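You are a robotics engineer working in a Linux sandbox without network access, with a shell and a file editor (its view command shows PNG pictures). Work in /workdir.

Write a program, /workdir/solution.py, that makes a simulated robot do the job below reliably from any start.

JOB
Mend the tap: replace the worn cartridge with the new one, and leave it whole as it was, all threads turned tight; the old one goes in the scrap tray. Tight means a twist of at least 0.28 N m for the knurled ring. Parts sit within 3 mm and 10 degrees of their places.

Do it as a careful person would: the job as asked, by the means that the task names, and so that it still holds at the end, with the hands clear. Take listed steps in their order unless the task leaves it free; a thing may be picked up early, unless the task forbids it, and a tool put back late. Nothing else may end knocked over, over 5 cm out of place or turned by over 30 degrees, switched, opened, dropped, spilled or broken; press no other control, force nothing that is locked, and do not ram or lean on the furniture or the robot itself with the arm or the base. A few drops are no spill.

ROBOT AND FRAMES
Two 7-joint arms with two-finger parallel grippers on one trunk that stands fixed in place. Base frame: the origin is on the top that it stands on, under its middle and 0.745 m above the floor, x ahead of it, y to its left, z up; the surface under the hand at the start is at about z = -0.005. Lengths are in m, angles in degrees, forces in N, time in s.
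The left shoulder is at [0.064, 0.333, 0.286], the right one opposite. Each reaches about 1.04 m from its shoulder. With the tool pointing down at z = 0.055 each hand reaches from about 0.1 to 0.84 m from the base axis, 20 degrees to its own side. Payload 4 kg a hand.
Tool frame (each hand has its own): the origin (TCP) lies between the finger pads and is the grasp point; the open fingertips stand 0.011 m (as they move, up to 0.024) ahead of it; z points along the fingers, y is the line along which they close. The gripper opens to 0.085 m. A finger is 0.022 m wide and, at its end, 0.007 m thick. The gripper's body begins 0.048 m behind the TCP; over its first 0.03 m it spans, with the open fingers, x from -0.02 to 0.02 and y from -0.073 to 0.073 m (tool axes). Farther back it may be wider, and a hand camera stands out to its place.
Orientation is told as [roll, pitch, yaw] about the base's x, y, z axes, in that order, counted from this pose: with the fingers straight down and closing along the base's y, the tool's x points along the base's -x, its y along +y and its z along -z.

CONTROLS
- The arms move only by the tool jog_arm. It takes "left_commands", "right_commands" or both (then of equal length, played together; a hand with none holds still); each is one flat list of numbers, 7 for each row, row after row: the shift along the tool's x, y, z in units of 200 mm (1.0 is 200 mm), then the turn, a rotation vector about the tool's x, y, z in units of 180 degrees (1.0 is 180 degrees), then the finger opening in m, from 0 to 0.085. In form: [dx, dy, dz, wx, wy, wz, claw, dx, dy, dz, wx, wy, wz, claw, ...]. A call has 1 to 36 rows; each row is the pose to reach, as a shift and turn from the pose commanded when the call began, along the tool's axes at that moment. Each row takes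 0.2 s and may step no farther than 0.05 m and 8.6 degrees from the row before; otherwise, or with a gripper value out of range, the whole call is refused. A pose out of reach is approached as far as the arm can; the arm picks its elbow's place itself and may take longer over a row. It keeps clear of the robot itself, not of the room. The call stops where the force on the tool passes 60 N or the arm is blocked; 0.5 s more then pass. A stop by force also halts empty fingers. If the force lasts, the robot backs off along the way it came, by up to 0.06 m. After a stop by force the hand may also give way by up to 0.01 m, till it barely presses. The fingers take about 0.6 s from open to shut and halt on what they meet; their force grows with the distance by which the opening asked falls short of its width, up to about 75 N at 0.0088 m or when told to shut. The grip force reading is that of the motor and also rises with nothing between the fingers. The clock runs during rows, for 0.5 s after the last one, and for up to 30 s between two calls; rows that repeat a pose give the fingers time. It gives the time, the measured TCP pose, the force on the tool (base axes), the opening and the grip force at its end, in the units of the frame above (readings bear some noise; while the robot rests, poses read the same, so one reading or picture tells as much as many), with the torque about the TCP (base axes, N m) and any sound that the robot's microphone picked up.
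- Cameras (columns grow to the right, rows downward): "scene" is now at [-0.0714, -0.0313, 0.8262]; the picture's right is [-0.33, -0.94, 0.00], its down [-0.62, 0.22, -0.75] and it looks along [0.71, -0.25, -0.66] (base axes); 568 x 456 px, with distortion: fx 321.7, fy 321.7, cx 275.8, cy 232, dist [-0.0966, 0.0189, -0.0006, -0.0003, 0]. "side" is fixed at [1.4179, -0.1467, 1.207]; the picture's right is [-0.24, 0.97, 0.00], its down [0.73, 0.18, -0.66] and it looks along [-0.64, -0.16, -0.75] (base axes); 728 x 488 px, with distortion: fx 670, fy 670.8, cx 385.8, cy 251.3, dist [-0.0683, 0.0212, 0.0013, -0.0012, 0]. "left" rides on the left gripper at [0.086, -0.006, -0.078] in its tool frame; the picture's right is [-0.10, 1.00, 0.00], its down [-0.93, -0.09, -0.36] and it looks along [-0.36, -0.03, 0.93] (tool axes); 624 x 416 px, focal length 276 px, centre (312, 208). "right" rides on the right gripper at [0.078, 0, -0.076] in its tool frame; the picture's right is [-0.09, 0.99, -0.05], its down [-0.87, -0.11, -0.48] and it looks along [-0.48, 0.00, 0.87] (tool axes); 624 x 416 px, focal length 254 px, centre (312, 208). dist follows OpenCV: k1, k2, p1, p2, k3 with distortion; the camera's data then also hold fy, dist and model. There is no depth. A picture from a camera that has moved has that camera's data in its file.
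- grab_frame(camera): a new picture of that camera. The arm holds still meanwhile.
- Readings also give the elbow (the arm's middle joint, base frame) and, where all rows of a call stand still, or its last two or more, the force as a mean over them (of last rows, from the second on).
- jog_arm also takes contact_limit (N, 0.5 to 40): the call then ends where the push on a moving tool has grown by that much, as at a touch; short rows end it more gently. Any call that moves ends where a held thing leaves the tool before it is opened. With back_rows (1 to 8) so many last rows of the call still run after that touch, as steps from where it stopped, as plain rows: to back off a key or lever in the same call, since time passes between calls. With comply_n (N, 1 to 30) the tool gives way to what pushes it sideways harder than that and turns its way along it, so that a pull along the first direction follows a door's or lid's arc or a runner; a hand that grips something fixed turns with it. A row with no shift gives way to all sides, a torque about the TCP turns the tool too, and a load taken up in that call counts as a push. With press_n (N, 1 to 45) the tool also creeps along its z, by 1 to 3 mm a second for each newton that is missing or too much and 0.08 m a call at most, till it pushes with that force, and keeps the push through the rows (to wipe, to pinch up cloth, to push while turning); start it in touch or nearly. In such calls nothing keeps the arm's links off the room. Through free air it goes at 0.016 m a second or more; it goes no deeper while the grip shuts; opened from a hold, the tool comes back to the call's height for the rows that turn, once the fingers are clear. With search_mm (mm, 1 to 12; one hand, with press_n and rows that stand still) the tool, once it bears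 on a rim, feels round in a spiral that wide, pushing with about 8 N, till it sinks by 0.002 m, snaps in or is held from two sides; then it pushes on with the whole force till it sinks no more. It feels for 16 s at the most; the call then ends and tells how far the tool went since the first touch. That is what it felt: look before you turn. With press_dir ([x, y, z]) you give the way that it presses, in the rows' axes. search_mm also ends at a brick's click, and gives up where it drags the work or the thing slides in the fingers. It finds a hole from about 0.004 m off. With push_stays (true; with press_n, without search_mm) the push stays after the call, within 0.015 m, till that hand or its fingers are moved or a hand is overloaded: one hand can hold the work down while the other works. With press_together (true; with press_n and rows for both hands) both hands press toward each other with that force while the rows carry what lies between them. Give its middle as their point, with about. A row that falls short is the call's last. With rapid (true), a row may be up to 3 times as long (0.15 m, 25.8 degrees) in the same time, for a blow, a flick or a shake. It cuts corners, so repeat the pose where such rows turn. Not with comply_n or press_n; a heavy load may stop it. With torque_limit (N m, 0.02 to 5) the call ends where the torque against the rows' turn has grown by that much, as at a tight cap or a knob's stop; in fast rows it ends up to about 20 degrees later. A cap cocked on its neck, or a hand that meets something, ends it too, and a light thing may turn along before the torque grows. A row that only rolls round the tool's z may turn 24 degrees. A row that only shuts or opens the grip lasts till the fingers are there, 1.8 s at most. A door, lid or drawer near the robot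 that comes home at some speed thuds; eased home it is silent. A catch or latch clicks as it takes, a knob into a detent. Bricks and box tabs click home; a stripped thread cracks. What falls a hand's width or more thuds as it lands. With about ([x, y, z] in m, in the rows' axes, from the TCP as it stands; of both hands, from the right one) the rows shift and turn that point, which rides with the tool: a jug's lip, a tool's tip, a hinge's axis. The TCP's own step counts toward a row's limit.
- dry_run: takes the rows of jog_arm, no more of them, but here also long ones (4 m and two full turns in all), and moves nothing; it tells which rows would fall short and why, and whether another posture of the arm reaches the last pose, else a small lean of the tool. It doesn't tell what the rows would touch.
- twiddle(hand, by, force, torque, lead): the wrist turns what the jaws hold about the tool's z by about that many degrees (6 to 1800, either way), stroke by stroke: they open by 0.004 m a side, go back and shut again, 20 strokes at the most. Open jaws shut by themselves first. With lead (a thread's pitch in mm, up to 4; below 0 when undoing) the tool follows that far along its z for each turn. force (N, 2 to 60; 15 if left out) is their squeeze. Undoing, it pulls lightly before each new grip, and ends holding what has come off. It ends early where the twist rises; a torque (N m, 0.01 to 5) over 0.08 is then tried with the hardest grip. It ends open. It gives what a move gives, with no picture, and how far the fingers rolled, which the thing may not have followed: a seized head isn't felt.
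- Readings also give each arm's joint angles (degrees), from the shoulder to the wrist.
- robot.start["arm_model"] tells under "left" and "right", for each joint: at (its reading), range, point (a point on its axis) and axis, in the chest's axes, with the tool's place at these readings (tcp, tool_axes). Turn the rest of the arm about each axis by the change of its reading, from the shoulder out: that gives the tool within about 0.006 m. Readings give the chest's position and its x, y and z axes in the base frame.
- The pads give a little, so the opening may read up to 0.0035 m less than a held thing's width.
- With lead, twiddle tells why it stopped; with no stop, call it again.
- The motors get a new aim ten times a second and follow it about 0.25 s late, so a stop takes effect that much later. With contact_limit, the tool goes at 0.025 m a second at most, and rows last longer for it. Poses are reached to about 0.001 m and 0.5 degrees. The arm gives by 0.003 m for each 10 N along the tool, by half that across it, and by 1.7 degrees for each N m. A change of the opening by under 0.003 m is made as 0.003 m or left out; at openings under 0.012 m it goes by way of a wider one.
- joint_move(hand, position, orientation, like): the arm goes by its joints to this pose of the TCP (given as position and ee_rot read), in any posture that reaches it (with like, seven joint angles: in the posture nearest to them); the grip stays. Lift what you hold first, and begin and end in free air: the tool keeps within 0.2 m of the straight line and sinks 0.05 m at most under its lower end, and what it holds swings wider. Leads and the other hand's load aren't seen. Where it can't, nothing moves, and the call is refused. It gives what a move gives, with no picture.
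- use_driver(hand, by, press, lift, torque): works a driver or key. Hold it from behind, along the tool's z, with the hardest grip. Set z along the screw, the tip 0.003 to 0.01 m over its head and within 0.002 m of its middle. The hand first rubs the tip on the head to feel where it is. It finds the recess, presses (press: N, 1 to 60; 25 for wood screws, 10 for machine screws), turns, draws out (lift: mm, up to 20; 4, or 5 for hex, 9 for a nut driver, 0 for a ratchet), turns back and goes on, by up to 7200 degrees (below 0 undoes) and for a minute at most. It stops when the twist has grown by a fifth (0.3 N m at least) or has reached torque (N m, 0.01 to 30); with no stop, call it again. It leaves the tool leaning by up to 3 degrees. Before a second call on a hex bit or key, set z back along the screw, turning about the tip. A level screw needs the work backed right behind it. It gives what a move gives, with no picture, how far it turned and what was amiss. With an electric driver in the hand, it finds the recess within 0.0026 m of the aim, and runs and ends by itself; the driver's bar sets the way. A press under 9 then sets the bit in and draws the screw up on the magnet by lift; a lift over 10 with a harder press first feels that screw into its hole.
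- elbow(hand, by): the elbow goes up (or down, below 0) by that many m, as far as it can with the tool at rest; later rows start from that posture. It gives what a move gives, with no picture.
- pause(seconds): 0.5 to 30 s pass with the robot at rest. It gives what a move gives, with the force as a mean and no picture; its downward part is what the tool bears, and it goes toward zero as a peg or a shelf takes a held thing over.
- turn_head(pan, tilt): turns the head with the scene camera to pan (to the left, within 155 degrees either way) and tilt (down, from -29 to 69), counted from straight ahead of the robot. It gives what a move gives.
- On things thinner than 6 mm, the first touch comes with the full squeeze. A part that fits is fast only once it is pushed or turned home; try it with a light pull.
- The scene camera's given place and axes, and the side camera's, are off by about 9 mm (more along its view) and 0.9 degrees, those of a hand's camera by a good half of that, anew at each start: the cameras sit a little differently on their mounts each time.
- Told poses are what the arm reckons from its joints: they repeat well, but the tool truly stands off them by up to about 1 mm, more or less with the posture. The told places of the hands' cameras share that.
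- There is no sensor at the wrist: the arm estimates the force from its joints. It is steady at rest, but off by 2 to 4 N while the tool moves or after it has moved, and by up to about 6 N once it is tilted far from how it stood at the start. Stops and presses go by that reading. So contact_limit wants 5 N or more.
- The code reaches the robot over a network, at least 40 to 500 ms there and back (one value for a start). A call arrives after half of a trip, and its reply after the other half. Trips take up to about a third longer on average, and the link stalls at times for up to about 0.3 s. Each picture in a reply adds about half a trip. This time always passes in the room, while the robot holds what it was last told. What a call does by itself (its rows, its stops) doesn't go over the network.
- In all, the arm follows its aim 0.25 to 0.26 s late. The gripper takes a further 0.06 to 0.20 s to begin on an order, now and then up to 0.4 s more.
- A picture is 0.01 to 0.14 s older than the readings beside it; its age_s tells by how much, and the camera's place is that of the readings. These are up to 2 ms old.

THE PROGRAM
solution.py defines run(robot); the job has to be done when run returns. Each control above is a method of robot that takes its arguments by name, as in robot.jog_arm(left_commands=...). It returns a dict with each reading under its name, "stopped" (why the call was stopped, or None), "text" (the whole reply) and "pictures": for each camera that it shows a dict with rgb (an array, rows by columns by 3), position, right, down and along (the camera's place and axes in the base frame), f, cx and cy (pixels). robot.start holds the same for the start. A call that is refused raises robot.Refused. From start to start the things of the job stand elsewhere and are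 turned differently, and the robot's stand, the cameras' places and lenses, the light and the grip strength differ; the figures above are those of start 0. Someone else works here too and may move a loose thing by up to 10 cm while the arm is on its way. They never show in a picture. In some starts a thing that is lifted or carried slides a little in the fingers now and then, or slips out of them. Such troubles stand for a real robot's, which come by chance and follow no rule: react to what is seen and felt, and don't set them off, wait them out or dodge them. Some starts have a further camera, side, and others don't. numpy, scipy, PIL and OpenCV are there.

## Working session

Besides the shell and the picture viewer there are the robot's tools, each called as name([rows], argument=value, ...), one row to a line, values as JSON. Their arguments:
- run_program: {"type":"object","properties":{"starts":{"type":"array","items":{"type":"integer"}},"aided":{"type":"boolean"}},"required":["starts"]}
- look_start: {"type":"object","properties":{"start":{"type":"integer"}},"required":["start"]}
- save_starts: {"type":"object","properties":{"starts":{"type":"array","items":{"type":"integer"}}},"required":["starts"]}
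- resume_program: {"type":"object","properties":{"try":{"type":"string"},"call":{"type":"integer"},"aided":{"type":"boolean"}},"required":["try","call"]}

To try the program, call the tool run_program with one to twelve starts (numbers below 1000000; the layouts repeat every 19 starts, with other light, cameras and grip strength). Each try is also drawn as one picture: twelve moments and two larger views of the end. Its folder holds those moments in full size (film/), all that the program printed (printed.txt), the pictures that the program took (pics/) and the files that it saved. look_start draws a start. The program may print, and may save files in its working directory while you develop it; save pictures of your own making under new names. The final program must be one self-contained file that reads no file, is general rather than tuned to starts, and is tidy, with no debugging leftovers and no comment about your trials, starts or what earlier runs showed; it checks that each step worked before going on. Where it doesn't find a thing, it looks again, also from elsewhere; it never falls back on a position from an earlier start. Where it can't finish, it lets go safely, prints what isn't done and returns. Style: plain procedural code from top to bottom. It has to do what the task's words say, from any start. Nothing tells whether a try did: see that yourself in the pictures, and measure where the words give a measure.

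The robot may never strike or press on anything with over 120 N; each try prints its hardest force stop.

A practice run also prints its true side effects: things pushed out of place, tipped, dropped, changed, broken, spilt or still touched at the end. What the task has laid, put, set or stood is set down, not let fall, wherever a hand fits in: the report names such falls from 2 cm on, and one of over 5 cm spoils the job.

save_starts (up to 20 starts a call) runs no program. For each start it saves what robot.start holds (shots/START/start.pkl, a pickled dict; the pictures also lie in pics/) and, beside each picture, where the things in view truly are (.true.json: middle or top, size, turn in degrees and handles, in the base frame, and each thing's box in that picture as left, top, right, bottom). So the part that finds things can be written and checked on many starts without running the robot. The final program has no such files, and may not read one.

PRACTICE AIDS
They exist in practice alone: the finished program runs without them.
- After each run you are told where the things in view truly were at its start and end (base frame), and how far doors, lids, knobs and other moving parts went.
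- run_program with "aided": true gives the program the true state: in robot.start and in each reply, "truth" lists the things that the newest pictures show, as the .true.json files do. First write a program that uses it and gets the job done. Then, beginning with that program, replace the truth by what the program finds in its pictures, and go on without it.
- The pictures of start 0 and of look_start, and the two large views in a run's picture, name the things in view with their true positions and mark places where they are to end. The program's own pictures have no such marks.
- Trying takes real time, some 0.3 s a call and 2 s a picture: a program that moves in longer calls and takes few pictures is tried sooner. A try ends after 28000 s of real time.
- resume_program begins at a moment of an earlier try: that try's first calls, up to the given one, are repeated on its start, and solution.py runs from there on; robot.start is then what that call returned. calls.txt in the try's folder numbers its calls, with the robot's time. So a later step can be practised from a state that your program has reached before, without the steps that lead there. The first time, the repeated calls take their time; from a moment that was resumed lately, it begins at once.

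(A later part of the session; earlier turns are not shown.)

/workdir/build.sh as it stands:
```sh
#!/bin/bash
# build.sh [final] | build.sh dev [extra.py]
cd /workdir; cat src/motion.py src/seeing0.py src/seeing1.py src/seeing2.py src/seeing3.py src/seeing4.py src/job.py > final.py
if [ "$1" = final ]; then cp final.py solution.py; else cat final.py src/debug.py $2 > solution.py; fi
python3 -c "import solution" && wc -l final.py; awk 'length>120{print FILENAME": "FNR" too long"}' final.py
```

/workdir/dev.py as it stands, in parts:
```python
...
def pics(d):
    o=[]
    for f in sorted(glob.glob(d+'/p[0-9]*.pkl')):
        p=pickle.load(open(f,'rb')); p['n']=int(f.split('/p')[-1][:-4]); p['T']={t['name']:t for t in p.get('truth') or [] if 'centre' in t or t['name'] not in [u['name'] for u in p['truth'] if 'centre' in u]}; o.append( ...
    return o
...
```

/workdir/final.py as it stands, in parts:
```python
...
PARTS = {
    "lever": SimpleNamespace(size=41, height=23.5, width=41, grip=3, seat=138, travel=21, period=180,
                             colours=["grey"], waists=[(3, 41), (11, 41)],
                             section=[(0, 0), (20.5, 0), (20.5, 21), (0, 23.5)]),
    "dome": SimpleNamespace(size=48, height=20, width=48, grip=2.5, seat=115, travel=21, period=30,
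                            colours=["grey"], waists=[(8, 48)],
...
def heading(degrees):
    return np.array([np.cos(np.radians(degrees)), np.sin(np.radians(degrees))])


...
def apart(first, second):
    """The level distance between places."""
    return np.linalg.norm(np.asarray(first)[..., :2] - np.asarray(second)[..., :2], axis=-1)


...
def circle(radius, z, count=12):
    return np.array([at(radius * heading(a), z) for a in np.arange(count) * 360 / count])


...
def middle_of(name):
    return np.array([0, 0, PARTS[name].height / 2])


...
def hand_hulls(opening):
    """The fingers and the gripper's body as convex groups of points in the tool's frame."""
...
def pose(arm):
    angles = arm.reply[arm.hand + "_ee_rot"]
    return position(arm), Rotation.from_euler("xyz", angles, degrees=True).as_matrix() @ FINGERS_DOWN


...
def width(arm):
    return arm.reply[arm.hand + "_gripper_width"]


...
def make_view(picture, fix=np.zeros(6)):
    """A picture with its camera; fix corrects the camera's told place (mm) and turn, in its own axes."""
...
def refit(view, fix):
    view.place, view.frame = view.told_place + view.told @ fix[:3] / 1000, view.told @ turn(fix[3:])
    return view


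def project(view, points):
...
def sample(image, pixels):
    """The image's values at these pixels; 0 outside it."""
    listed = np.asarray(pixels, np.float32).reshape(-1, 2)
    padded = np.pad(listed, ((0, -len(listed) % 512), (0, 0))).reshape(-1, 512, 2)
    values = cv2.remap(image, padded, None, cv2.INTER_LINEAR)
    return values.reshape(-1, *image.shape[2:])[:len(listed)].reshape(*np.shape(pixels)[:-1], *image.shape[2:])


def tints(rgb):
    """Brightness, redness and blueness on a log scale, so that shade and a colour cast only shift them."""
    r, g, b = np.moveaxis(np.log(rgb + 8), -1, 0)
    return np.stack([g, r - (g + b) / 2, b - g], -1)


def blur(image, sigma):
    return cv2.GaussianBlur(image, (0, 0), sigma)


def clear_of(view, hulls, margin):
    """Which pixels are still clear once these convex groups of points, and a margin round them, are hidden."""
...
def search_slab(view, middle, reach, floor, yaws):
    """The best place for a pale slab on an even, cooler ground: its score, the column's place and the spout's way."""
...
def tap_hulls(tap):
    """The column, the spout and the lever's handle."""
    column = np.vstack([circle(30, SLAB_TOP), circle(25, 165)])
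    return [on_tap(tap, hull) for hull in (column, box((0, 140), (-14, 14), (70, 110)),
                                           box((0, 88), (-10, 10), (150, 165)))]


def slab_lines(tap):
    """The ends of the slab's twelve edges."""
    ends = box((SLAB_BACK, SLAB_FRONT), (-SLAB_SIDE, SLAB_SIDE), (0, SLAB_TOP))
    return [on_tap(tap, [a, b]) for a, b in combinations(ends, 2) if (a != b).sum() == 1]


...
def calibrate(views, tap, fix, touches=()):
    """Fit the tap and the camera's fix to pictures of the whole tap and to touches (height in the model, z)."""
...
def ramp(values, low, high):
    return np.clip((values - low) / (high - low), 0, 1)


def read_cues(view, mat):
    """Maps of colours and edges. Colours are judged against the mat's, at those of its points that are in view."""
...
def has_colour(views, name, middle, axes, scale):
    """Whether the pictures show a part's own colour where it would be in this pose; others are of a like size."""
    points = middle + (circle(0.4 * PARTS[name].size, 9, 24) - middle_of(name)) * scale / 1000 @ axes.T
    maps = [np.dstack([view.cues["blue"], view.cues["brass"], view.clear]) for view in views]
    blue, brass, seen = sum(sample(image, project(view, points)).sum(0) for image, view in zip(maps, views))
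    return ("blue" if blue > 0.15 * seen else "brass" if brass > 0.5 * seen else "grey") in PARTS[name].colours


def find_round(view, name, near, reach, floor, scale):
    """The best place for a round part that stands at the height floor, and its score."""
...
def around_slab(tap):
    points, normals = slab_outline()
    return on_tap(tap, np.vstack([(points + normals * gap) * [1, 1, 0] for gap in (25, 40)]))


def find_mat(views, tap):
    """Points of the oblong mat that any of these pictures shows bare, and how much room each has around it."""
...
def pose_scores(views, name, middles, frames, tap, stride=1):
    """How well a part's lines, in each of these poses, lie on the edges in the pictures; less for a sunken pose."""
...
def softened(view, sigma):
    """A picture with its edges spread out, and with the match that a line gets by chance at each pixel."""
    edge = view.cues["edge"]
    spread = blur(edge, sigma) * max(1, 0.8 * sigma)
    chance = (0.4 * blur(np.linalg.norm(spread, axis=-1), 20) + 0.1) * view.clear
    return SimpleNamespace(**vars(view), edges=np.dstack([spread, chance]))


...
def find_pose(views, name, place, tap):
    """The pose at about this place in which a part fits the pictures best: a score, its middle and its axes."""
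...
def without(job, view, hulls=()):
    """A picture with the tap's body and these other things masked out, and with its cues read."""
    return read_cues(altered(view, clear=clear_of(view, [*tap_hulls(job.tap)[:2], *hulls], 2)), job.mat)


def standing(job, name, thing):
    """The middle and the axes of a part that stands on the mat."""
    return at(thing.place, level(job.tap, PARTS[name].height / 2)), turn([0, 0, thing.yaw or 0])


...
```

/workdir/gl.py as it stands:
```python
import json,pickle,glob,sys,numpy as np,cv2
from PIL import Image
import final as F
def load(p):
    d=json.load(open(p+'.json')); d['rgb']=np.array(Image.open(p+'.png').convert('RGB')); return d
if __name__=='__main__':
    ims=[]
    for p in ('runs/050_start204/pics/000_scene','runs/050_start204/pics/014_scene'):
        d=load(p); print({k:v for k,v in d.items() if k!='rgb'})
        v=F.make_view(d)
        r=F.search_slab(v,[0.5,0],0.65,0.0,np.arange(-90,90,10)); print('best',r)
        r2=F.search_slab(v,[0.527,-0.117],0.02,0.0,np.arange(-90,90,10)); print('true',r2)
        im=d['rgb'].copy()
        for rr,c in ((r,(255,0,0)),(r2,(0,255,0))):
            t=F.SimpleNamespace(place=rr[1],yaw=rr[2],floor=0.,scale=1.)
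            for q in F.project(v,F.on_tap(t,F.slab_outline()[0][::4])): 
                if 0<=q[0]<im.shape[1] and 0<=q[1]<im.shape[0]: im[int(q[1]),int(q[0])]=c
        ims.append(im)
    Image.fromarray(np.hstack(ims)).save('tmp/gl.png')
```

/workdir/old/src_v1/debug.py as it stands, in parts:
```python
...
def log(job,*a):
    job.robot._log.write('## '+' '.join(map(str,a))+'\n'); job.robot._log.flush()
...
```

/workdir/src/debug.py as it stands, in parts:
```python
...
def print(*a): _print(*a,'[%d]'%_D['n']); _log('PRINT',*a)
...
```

View /workdir/tmp/m249b.png

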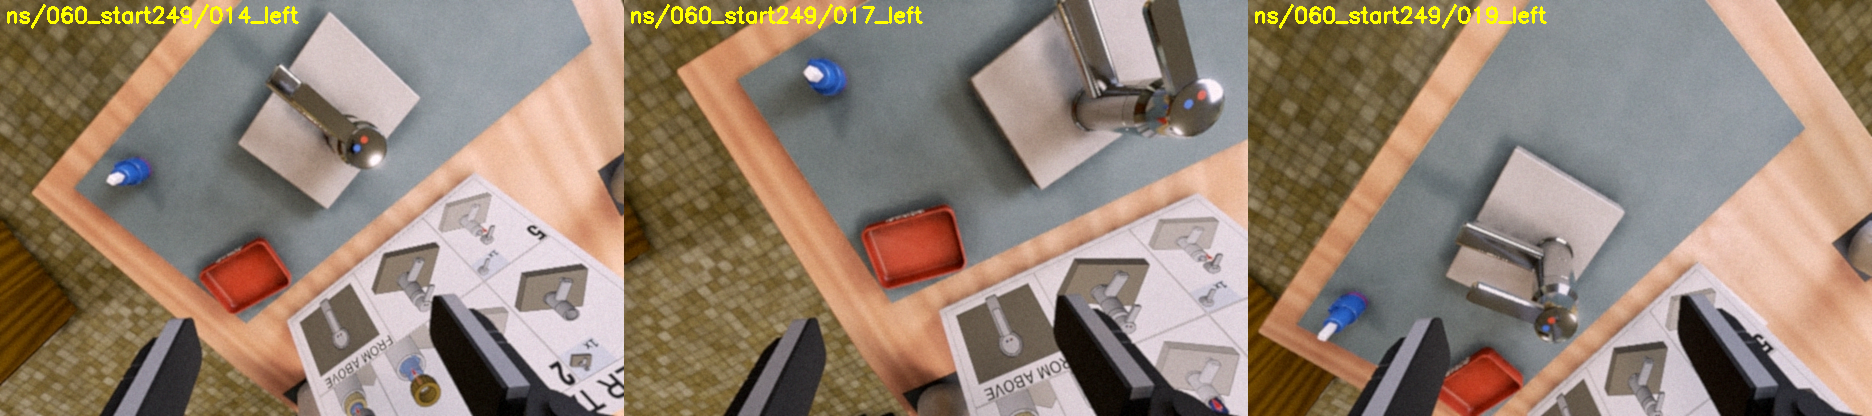

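```bash
cd /workdir && cat > tmp/e249.py <<'E'
import sys; sys.path.insert(0,'/workdir')
import numpy as np, pickle, final as F
from gl import load
from types import SimpleNamespace as NS
np.set_printoptions(precision=4,suppress=True)
P='runs/060_start249/pics/%03d_left'
V=[F.make_view(load(P%n)) for n in (14,17,19,22,26,28)]
s,pl,yaw=F.search_slab(V[0],[0.45,0],0.25,0.0,np.arange(90,270,3)); print(s,pl,yaw)
best=None
for y,p in ((yaw,pl),(yaw+180,pl+0.06*F.heading(yaw))):
    try:
        tap,fix,ag=F.calibrate(V,NS(place=p,yaw=y,floor=0.,scale=1.),np.zeros(6)); print(tap,fix,ag)
        if best is None or ag>best[2]: best=tap,fix,ag
    except Exception as e: print(e)
tap,fix,_=best
V=[F.refit(v,fix) for v in V]
job=NS(tap=tap,fix=fix)
job.mat,job.room=F.find_mat([F.read_cues(v,F.around_slab(tap)) for v in V],tap)
first=[F.without(job,v,F.tap_hulls(tap)[2:]) for v in V[:3]]
known=F.slab_lines(tap)
W=[F.without(job,F.make_view(load(P%n),fix),known) for n in (150,152,154,156,159,161,163)]
sc,mid,ax=F.find_pose(W,'dome',np.array([0.451,0.134]),tap); print(sc,mid,ax[:,2])
print('before',F.pose_scores([F.softened(v,.5) for v in first],'dome',mid[None],ax[None],tap))
print('colour',F.has_colour(W,'dome',mid,ax,tap.scale))
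pts=mid+(F.circle(0.4*48,9,24)-F.middle_of('dome'))*tap.scale/1000@ax.T
for v in W:
    px=F.project(v,pts); t=F.tints(F.blur(v.rgb,.7)); g=F.project(v,job.mat); ok=F.sample(v.clear,g)>.99
    t=np.float32(t-np.median(F.sample(np.float32(t),g[ok]),0))
    print(F.sample(v.cues['brass'],px).mean(),F.sample(v.clear,px).mean(),np.median(F.sample(t,px),0),np.median(F.sample(v.rgb,px),0))
pickle.dump((job,W,mid,ax),open('tmp/e249.pkl','wb'))
E
time python3 tmp/e249.py; ls *.py tmp/*.py | tr '\n' ' '
```

```text
0.7668143773078917 [ 0.4727 -0.0105] 192
namespace(place=array([ 0.4645, -0.0107]), yaw=np.float64(192.38308482295656), floor=np.float64(0.011795009529905299), scale=np.float64(0.9380212806129467)) [-37.2395 -24.6399   0.4667  -5.1082   6.3081   0.642 ] 29.166666666666668
namespace(place=array([ 0.4232, -0.0214]), yaw=np.float64(370.5215066460056), floor=np.float64(0.009132667062092864), scale=np.float64(0.9429438102897568)) [-1.462  -0.1747  0.8881 -0.1927 -0.0701 -0.0388] 72.5
0.24850942180125868 [0.4508 0.1361 0.0197] [-0.  0. -1.]
before [-0.134]
colour False
0.2280732 1.0 [-0.9565  0.1793 -0.1634] [43.0566 41.1191 36.5645]
0.5305111 1.0 [-1.2362  0.3204 -0.2927] [34.2871 27.8867 17.6719]
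0.70493406 1.0 [-1.1589  0.3927 -0.3276] [41.7656 33.7334 21.6416]
0.50805044 1.0 [-1.1613  0.3368 -0.2563] [38.1914 31.082  18.7393]
0.463521 1.0 [-1.0752  0.3283 -0.2533] [42.1748 35.0566 26.251 ]
0.60535496 1.0 [-1.2512  0.3426 -0.3085] [34.6611 28.7007 17.8447]
0.7563483 1.0 [-1.2346  0.4039 -0.3455] [37.2725 28.5752 17.248 ]
dev.py dw.py dy.py e1.py e10.py e11.py e2.py e3.py e4.py e5.py e6.py e7.py e8.py e9.py ed.py final.py gl.py gl2.py gl3.py gl4.py gl5.py lib0.py mkres.py mont.py pg.py pm.py pv.py sm.py solution.py t1.py t10.py t11.py t12.py t13.py t14.py t15.py t16.py t17.py t18.py t19.py t2.py t20.py t21.py t22.py t23.py t24.py t25.py t26.py t27.py t28.py t29.py t3.py t30.py t31.py t32.py t33.py t34.py t35.py t36.py t37.py t38.py t39.py t4.py t40.py t41.py t5.py t6.py t7.py t8.py t9.py tmp/e249.py tmp/lead.py tmp/p1.py tmp/p2.py tmp/p3.py tmp/p4.py tmp/res.py tmp/two.py tr.py 
real	0m13.905s
user	0m13.074s
sys	0m0.995s
```

```bash
cd /workdir && grep -l "## examine" runs/*/log.txt | wc -l && grep -h "## examine" runs/*/log.txt | cut -c1-170 | awk 'NR%25==0' | head -12; ls runs/*/p[0-9]*.pkl | wc -l; nproc; grep -h "## spot ('\(ring\|dome\)', name" runs/*/log.txt | wc -l; grep -h "## spot ('\(ring\|dome\)', name" runs/*/log.txt | tail -2
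```

```text
50
## examine ('worn cartridge', np.float64(0.03), array([0.3776, 0.111 , 0.0119]), array([-0.1504,  0.9886,  0.    ]), array([-0.9886, -0.1504,  0.    ]))
## examine ('ring', np.float64(0.33), array([ 0.3741, -0.6774,  0.0076]), array([-0.,  0., -1.]), array([-0.6711, -0.7413,  0.    ]))
## examine ('worn cartridge', np.float64(0.0), array([ 0.5448, -0.6319,  0.019 ]), array([0.4856, 0.8742, 0.    ]), array([-0.8742,  0.4856,  0.    ]))
## examine ('lever', np.float64(0.03), array([ 0.6552, -0.0469,  0.0226]), array([-0.9797,  0.2006,  0.    ]), array([-0.1987, -0.9701, -0.1392]))
## examine ('lever', np.float64(0.0), array([0.1991, 0.2798, 0.013 ]), array([-0.1848,  0.9828,  0.    ]), array([-0.9732, -0.183 , -0.1392]))
## examine ('ring', np.float64(-0.01), array([0.799 , 0.2255, 0.0426]), array([-0.2571, -0.9664,  0.    ]), array([ 0.9664, -0.2571, -0.    ]))
## examine ('ring', np.float64(0.05), array([ 0.6705, -0.4671,  0.0137]), array([-0.9797,  0.2003, -0.0098]), array([-0.0573, -0.3267, -0.9434]))
## examine ('dome', np.float64(0.06), array([0.6494, 0.2181, 0.0033]), array([0., 0., 1.]), array([0.9287, 0.3708, 0.    ]))
## examine ('lever', np.float64(0.03), array([ 0.794 , -0.4373,  0.0132]), array([-0.6723,  0.7403,  0.    ]), array([-0.7331, -0.6658, -0.1392]))
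## examine ('lever', np.float64(0.01), array([ 0.7734, -0.4512,  0.0151]), array([-0.6602,  0.7511,  0.    ]), array([-0.7438, -0.6538, -0.1392]))
## examine ('worn cartridge', np.float64(0.03), array([0.5277, 0.1238, 0.0325]), array([ 0.4365, -0.1483,  0.8874]), array([-0.8789, -0.2811,  0.3854]))
## examine ('worn cartridge', np.float64(-0.05), array([0.3407, 0.4866, 0.0142]), array([-0.9608, -0.2773,  0.    ]), array([ 0.2773, -0.9608,  0.    ]))
10243
2
374
## spot ('ring', namespace(place=array([ 0.5945, -0.3718]), yaw=0))
## spot ('dome', namespace(place=array([ 0.495 , -0.3818]), yaw=0))
```

```bash
cd /workdir && cat > tmp/col.py <<'E'
import sys,os,glob,pickle,re; sys.path.insert(0,'/workdir')
import numpy as np, final as F
from numpy import array
from types import SimpleNamespace as NS
namespace=NS
out=[]
def view(d,n):
    p=pickle.load(open('%s/p%03d.pkl'%(d,n),'rb')); st=p.get('state')
    if not st: return None
    s=sorted(glob.glob(d+'/state[2-9].pkl'))
    mat=pickle.load(open(s[0],'rb'))['mat'] if s and d not in MATS else MATS.get(d)
    if mat is None: mat=F.around_slab(st['tap'])
    MATS[d]=mat
    v=F.make_view(p,st['fix']); arm=NS(hand=p['cam'],reply=p['read']); pl,fr=F.pose(arm)
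    v.clear=F.clear_of(v,[pl+h@fr.T for h in F.hand_hulls(F.width(arm))],10)
    v=F.without(NS(tap=st['tap'],mat=mat),v)
    t=np.float32(F.tints(F.blur(v.rgb,.7))); g=F.project(v,mat); ok=F.sample(v.clear,g)>.99
    v.t=np.float32(t-np.median(F.sample(t,g[ok]) if ok.sum()>20 else t[v.clear>0],0))
    return v,st['tap']
MATS={}
for f in sorted(glob.glob('runs/*/log.txt')):
    d=os.path.dirname(f); pics=[]
    for l in open(f):
        m=re.match(r'(\d+) pic (left|right)',l)
        if m: pics.append(int(m[1]))
        try:
            if l.startswith('## examine'):
                name,sc,mid,z,x=eval(l[11:])
                if sc<0.12: continue
                vs=[view(d,n) for n in pics[-4:]]; ax=np.array([x,np.cross(z,x),z]).T; kind='fallen'
            elif re.match(r"## spot \('(ring|dome)', name",l):
                name,th=eval(l[8:]); vs=[view(d,pics[-1])]; kind='stand'; sc=0
                mid,ax=F.standing(NS(tap=vs[0][1]),name,th)
            else: continue
            tap=vs[0][1]
        except Exception as e: continue
        pts=mid+(F.circle(0.4*F.PARTS[name].size,9,24)-F.middle_of(name))*tap.scale/1000@ax.T
        a=np.vstack([F.sample(np.dstack([v.t,v.clear]),F.project(v,pts)) for v,_ in vs])
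        c=np.int32(F.project(vs[-1][0],mid)); im=np.pad(vs[-1][0].rgb,((40,40),(40,40),(0,0)))
        c=np.clip(c,0,[623,415])
        out.append((d,pics[-1],name,kind,sc,ax[2,2],a,np.uint8(im[c[1]:c[1]+80,c[0]:c[0]+80])))
pickle.dump(out,open('tmp/col.pkl','wb')); print(len(out))
E
time python3 tmp/col.py; cat > tmp/col2.py <<'E'
import sys,pickle; sys.path.insert(0,'/workdir')
import numpy as np, final as F
np.set_printoptions(precision=2,suppress=True,linewidth=160)
out=pickle.load(open('tmp/col.pkl','rb'))
for name in F.PARTS:
  for kind in('stand','fallen'):
    R=[]
    for o in out:
        if o[2]==name and o[3]==kind:
            l,r,b,c=o[6].T; br=F.ramp(-b,.15,.4)*F.ramp(r,.1,.25)*c
            br2=F.ramp(-b,.3,.6)*F.ramp(r,.1,.25)*c
            R.append((br.sum()/max(c.sum(),1),br2.sum()/max(c.sum(),1),np.median(l),np.median(b)))
    if R:
        print(name,kind,len(R))
        for t,x in zip(('brass','brass2','light','blue'),np.array(R).T): print('   ',t,np.percentile(x,[0,2,10,50,90,98,100]))
E
python3 tmp/col2.py
```

```text
485
lever fallen 57
    brass [0.   0.   0.   0.   0.15 0.46 0.97]
    brass2 [0.   0.   0.   0.   0.01 0.07 0.9 ]
    light [-1.18 -1.13 -0.63 -0.23 -0.04  0.01  0.06]
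    blue [-0.67 -0.27 -0.14 -0.04 -0.01  0.02  0.03]
dome stand 202
    brass [0.   0.   0.   0.01 0.17 0.3  1.  ]
    brass2 [0.   0.   0.   0.   0.02 0.12 0.81]
    light [-1.14 -0.98 -0.79 -0.41 -0.2   0.03  0.09]
    blue [-0.56 -0.23 -0.17 -0.07 -0.02 -0.01  0.  ]
dome fallen 30
    brass [0.   0.   0.   0.06 0.09 0.18 0.21]
    brass2 [0.   0.   0.   0.03 0.05 0.08 0.09]
    light [-1.05 -1.05 -0.7  -0.33 -0.05  0.    0.  ]
    blue [-0.18 -0.16 -0.14 -0.06  0.    0.01  0.02]
ring stand 172
    brass [0.68 0.96 1.   1.   1.   1.   1.  ]
    brass2 [0.55 0.84 0.99 1.   1.   1.   1.  ]
    light [-0.76 -0.64 -0.56 -0.24 -0.1  -0.03  0.02]
    blue [-1.23 -1.06 -1.01 -0.81 -0.65 -0.57 -0.52]
ring fallen 4
    brass [0.96 0.96 0.96 0.97 0.98 0.98 0.98]
    brass2 [0.9  0.9  0.9  0.92 0.97 0.98 0.98]
    light [-0.52 -0.51 -0.47 -0.28 -0.14 -0.11 -0.1 ]
    blue [-0.83 -0.83 -0.82 -0.77 -0.65 -0.61 -0.61]
worn cartridge fallen 1
    brass [0.33 0.33 0.33 0.33 0.33 0.33 0.33]
    brass2 [0. 0. 0. 0. 0. 0. 0.]
    light [-0.12 -0.12 -0.12 -0.12 -0.12 -0.12 -0.12]
    blue [-0.25 -0.25 -0.25 -0.25 -0.25 -0.25 -0.25]
new cartridge fallen 19
    brass [0. 0. 0. 0. 0. 0. 0.]
    brass2 [0. 0. 0. 0. 0. 0. 0.]
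    light [-0.63 -0.62 -0.59 -0.32 -0.15 -0.04  0.01]
    blue [0.3  0.33 0.38 0.48 0.52 0.55 0.56]
real	0m42.317s
user	0m25.207s
sys	0m2.788s
```

```bash
cd /workdir && cat > tmp/col3.py <<'E'
import sys,pickle; sys.path.insert(0,'/workdir')
import numpy as np, final as F, cv2
from PIL import Image
out=pickle.load(open('tmp/col.pkl','rb')); T=[]
for o in out:
    l,r,b,c=o[6].T; br=(F.ramp(-b,.15,.4)*F.ramp(r,.1,.25)*c).sum()/max(c.sum(),1)
    if (o[2]=='ring' and br<0.965) or (o[2]!='ring' and br>0.3):
        im=cv2.resize(o[7],None,fx=2,fy=2); cv2.putText(im,'%s %.2f'%(o[2][:5],br),(2,14),0,.5,(255,255,0),1); T.append(im); print(o[0],o[1],o[2],round(br,2))
Image.fromarray(np.hstack(T[:12])).save('tmp/col.png')
E
python3 tmp/col3.py
```

```text
runs/025_start22 266 ring 0.96
runs/025_start26 291 ring 0.68
runs/025_start30 245 ring 0.96
runs/030_start21 753 ring 0.96
runs/030_start70 594 lever 0.46
runs/030_start70 630 lever 0.43
runs/030_start75 267 dome 0.62
runs/030_start75 269 dome 1.0
runs/030_start83 246 lever 0.97
runs/031_start31 329 dome 0.38
runs/031_start87 301 ring 0.92
runs/031_start94 290 ring 0.96
runs/035_start90 140 worn cartridge 0.33
runs/044_start167 387 dome 0.3
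runs/044_start167 470 dome 0.3
runs/044_start167 554 dome 0.32
```

View /workdir/tmp/col.png

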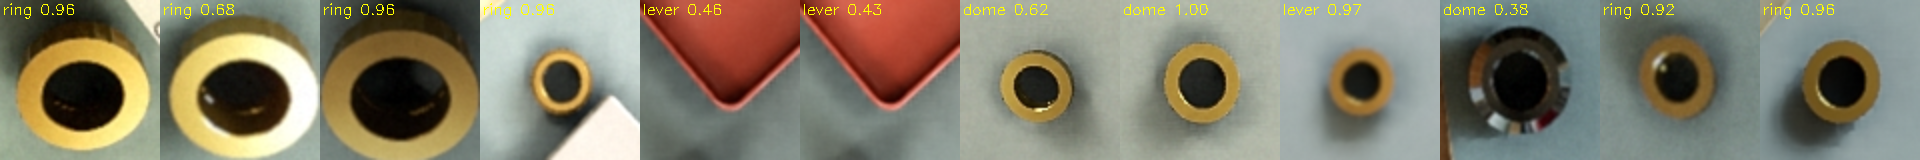

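```bash
cd /workdir && cat > tmp/col4.py <<'E'
import sys,pickle; sys.path.insert(0,'/workdir')
import numpy as np, final as F
np.set_printoptions(precision=2,suppress=True,linewidth=160)
out=pickle.load(open('tmp/col.pkl','rb'))
job,W,mid,ax=pickle.load(open('tmp/e249.pkl','rb'))
pts=mid+(F.circle(0.4*48,9,24)-F.middle_of('dome'))*job.tap.scale/1000@ax.T; A=[]
for v in W:
    t=np.float32(F.tints(F.blur(v.rgb,.7))); g=F.project(v,job.mat); ok=F.sample(v.clear,g)>.99
    t=np.float32(t-np.median(F.sample(t,g[ok]),0)); A.append(F.sample(np.dstack([t,v.clear]),F.project(v,pts)))
r=F.ramp
for label,f in dict(now=lambda l,R,b:r(-b,.15,.4)*r(R,.1,.25),light=lambda l,R,b:r(-b,.15,.4)*r(R,.1,.25)*r(l,-1.2,-.8),
    blue=lambda l,R,b:r(-b,.25,.5)*r(R,.1,.25), slant=lambda l,R,b:r(np.minimum(l,0)/5-b,.15,.4)*r(R,.1,.25), slant2=lambda l,R,b:r(l/5-b,.15,.4)*r(R,.1,.25)).items():
    s=lambda a:(f(*a.T[:3])*a[:,3]).sum()/max(a[:,3].sum(),1)
    mis={('runs/030_start75',267),('runs/030_start75',269),('runs/030_start83',246)}
    print(label,'\n ring low',np.sort([s(o[6]) for o in out if o[2]=='ring'])[:8],'ring-as-other',np.array([s(o[6]) for o in out if o[:2] in mis]),
      '\n grey high',np.sort([s(o[6]) for o in out if o[2] in('dome','lever') and o[:2] not in mis])[-6:],'249:',round(s(np.vstack(A)),2),np.array([s(a) for a in A]))
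E
python3 tmp/col4.py; grep -n '"brass"' src/*.py | cut -c1-170
```

```text
now 
 ring low [0.68 0.92 0.96 0.96 0.96 0.96 0.97 0.98] ring-as-other [0.62 1.   0.97] 
 grey high [0.3  0.3  0.32 0.38 0.43 0.46] 249: 0.55 [0.23 0.54 0.71 0.51 0.47 0.61 0.76]
light 
 ring low [0.48 0.54 0.55 0.56 0.64 0.67 0.69 0.71] ring-as-other [0.62 1.   0.97] 
 grey high [0.19 0.2  0.22 0.22 0.24 0.27] 249: 0.08 [0.01 0.06 0.14 0.12 0.08 0.06 0.08]
blue 
 ring low [0.65 0.91 0.92 0.92 0.92 0.92 0.94 0.95] ring-as-other [0.56 0.96 0.94] 
 grey high [0.14 0.14 0.16 0.16 0.18 0.19] 249: 0.25 [0.08 0.23 0.32 0.23 0.21 0.33 0.38]
slant 
 ring low [0.67 0.79 0.8  0.81 0.82 0.92 0.92 0.95] ring-as-other [0.56 1.   0.97] 
 grey high [0.1  0.1  0.1  0.11 0.12 0.13] 249: 0.01 [0.   0.01 0.01 0.01 0.   0.03 0.03]
slant2 
 ring low [0.67 0.79 0.8  0.81 0.82 0.92 0.92 0.95] ring-as-other [0.56 1.   0.97] 
 grey high [0.1  0.1  0.1  0.11 0.12 0.13] 249: 0.01 [0.   0.01 0.01 0.01 0.   0.03 0.03]
src/motion.py:54:                            colours=["brass"], waists=[(11, 40)],
src/motion.py:56:    "worn cartridge": SimpleNamespace(width=24, grip=40, period=15, colours=["grey", "brass"], **CARTRIDGE),
src/seeing3.py:7:    "ring": [("edge", 0.25, 12.5, 17.7), ("edge", 0.25, 20.3, 17.7), ("brass", 0.5, 16.5, 17.5),
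src/seeing3.py:8:             ("brass", -0.3, 31, 8)],
src/seeing3.py:9:    "dome": [("edge", 0.4, 13, 20), ("edge", 0.3, 18.2, 20), ("edge", 0.3, 24.4, 14), ("brass", -0.3, 20, 16),
src/seeing3.py:31:                      ("brass", ramp(-blue, 0.15, 0.4) * ramp(red, 0.1, 0.25)),
src/seeing3.py:49:    maps = [np.dstack([view.cues["blue"], view.cues["brass"], view.clear]) for view in views]
src/seeing3.py:51:    return ("blue" if blue > 0.15 * seen else "brass" if brass > 0.5 * seen else "grey") in PARTS[name].colours
```

```bash
cd /workdir && cp final.py tmp/final_old.py && sed -i 's|("brass", ramp(-blue, 0.15, 0.4) \* ramp(red, 0.1, 0.25)),|("brass", ramp(light / 5 - blue, 0.15, 0.4) * ramp(red, 0.1, 0.25)),|' src/seeing3.py && ./build.sh final && diff solution.py old/solution_060.py; cat > tmp/col5.py <<'E'
import sys,os,glob,pickle,re; sys.path[:0]=['/workdir','/workdir/tmp']
import numpy as np, final as N, final_old as O
from numpy import array
from types import SimpleNamespace as NS
namespace=NS
np.set_printoptions(precision=2,suppress=True,linewidth=160)
R={'ring':[],'dome':[]}
for f in sorted(glob.glob('runs/0[3-5]*/log.txt')):
    d=os.path.dirname(f); s=sorted(glob.glob(d+'/state[2-9].pkl'))
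    if not s: continue
    mat=pickle.load(open(s[0],'rb'))['mat']
    for l in open(f):
        m=re.match(r'(\d+) pic (left|right)',l)
        if m: n=int(m[1])
        if re.match(r"## spot \('(ring|dome)', name",l):
            name,th=eval(l[8:])
            try: p=pickle.load(open('%s/p%03d.pkl'%(d,n),'rb')); st=p['state']; tap=st['tap']
            except Exception: continue
            res=[]
            for F in (O,N):
                v=F.make_view(p,st['fix']); arm=NS(hand=p['cam'],reply=p['read']); pl,fr=F.pose(arm)
                v.clear=F.clear_of(v,[pl+h@fr.T for h in F.hand_hulls(F.width(arm))],10)
                v=F.without(NS(tap=tap,mat=mat),v)
                q,sc=F.find_round(v,name,th.place,0.15,tap.floor,tap.scale)
                res.append((q,sc,F.has_colour([v],name,*F.standing(NS(tap=tap),name,NS(place=q,yaw=0)),tap.scale)))
            R[name].append((1000*F.apart(res[0][0],res[1][0]),res[0][1],res[1][1],res[0][2],res[1][2]))
            if R[name][-1][0]>0.8 or res[0][2]!=res[1][2]: print(d,n,name,np.array(R[name][-1]))
for k,r in R.items():
    print(k,len(r))
    for t,x in zip(('shift mm','old','new','oldcol','newcol'),np.array(r).T): print('  ',t,np.percentile(x,[0,2,10,50,90,100]))
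E
time python3 tmp/col5.py; python3 tmp/e249.py | grep colour
```

```text
1967 final.py
709c709
<                       ("brass", ramp(light / 5 - blue, 0.15, 0.4) * ramp(red, 0.1, 0.25)),
---
>                       ("brass", ramp(-blue, 0.15, 0.4) * ramp(red, 0.1, 0.25)),
ring 146
   shift mm [0.   0.   0.   0.   0.   0.25]
   old [0.9  0.91 0.93 0.94 0.95 0.97]
   new [0.89 0.91 0.93 0.94 0.95 0.97]
   oldcol [1. 1. 1. 1. 1. 1.]
   newcol [1. 1. 1. 1. 1. 1.]
dome 174
   shift mm [0.   0.   0.   0.   0.25 0.35]
   old [0.45 0.56 0.63 0.72 0.81 0.88]
   new [0.48 0.59 0.68 0.75 0.81 0.88]
   oldcol [0. 1. 1. 1. 1. 1.]
   newcol [0. 1. 1. 1. 1. 1.]
colour True
real	2m53.788s
user	2m36.466s
sys	0m22.109s
```

run_program(starts=[249,252,253,254,255,256,257,258,259,260,261,262], aided=false)

```text
start 249: the simulator could not run this start; take another

start 252: the simulator could not run this start; take another

start 253: the simulator could not run this start; take another

start 254: the simulator could not run this start; take another

start 255: the simulator could not run this start; take another

start 256: the simulator could not run this start; take another

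start 257: the simulator could not run this start; take another

start 258: the simulator could not run this start; take another

start 259: the simulator could not run this start; take another

start 260: the simulator could not run this start; take another

start 261: the simulator could not run this start; take another

start 262: the simulator could not run this start; take another
```

```bash
cd /workdir && df -h /workdir /tmp && df -i /workdir && free -m && du -sh runs tmp shots old 2>/dev/null; ls runs | tail -4; ps -u $(id -u) -o pid,etime,pcpu,pmem,cmd | head; python3 -c "import solution; print(solution.run)"
```

```text
Filesystem      Size  Used Avail Use% Mounted on
/dev/vda        252G   48G   34G  59% /
/dev/vda        252G   48G   34G  59% /
Filesystem       Inodes IUsed    IFree IUse% Mounted on
/dev/vda       16777216 73664 16703552    1% /
               total        used        free      shared  buff/cache   available
Mem:            3984         385        1630          13        2232        3599
Swap:              0           0           0
46G	runs
459M	tmp
201M	shots
1.2M	old
060_start248
060_start249
060_start250
060_start251
  PID     ELAPSED %CPU %MEM CMD
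  450  1-06:38:58  0.0  0.1 bash /dev/fd/3
19468       00:00  0.0  0.0 bash /dev/fd/3
19469       00:00  0.0  0.0 bash /dev/fd/3
19478       00:00  0.0  0.0 ps -u 1000 -o pid,etime,pcpu,pmem,cmd
19479       00:00  0.0  0.0 head
<function run at 0x7f54933407c0>
```

run_program(starts=[263,264], aided=false)

```text
start 263: the program ran to its end; ended at 978 s after 487 calls; force stops 0; side effects: none; picture: runs/062_start263/film.png
truly, at the start (base frame, m): new cartridge middle [0.343, 0.23, 0.038], turned 81.0 degrees; chrome dome middle [0.437, 0.253, 0.129], turned 117.0 degrees; tap lever middle [0.466, 0.268, 0.157], turned 117.0 degrees; scrap tray top [0.336, 0.45, 0.005], turned 19.0 degrees; tap leaflet middle [0.212, 0.058, 0.131], turned 115.0 degrees; mixer tap middle [0.469, 0.269, 0.06], turned 117.0 degrees; tap repair board middle [0.477, 0.255, -0.002], turned 126.0 degrees; scrap tray middle [0.336, 0.45, 0.012], turned 19.0 degrees
truly, at the end (base frame, m): new cartridge middle [0.44, 0.255, 0.119], turned 117.0 degrees; chrome dome middle [0.438, 0.254, 0.129], turned 117.0 degrees; tap lever middle [0.467, 0.27, 0.157], turned 118.0 degrees; worn cartridge middle [0.336, 0.449, 0.042], turned 21.0 degrees; scrap tray top [0.337, 0.451, 0.005], turned 19.0 degrees; scrap tray middle [0.337, 0.451, 0.012], turned 19.0 degrees; mixer tap middle [0.47, 0.27, 0.06], turned 117.0 degrees; tap repair board middle [0.479, 0.256, -0.002], turned 126.0 degrees
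The tap is mended, and the worn cartridge is in the tray.

start 264: the program ran to its end; ended at 1551 s after 813 calls; force stops 0; side effects: none; picture: runs/062_start264/film.png
truly, at the start (base frame, m): new cartridge middle [0.705, 0.061, 0.038], turned -125.0 degrees; chrome dome middle [0.55, -0.093, 0.126], turned 68.0 degrees; tap lever middle [0.579, -0.104, 0.153], turned 68.0 degrees; scrap tray top [0.614, 0.124, 0.007], turned 87.0 degrees; scrap tray middle [0.614, 0.124, 0.014], turned 87.0 degrees; tap leaflet middle [0.255, -0.063, 0.124], turned 67.0 degrees; mixer tap middle [0.581, -0.105, 0.059], turned 68.0 degrees; tap repair board middle [0.581, -0.129, 0.0], turned 78.0 degrees
truly, at the end (base frame, m): new cartridge middle [0.552, -0.094, 0.116], turned 68.0 degrees; chrome dome middle [0.551, -0.093, 0.126], turned 68.0 degrees; tap lever middle [0.581, -0.105, 0.153], turned 69.0 degrees; worn cartridge middle [0.615, 0.126, 0.042], turned -142.0 degrees; scrap tray top [0.615, 0.123, 0.007], turned 87.0 degrees; scrap tray middle [0.615, 0.123, 0.014], turned 87.0 degrees; mixer tap middle [0.583, -0.106, 0.059], turned 68.0 degrees; tap repair board middle [0.583, -0.129, 0.0], turned 78.0 degrees; tap leaflet middle [0.255, -0.063, 0.124], turned 67.0 degrees
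Trying to take the lever off: the lever slipped.
Trying to take the lever off: the lever slipped.
Trying to take the lever off: the lever slipped.
The tap is mended, and the worn cartridge is in the tray.
```

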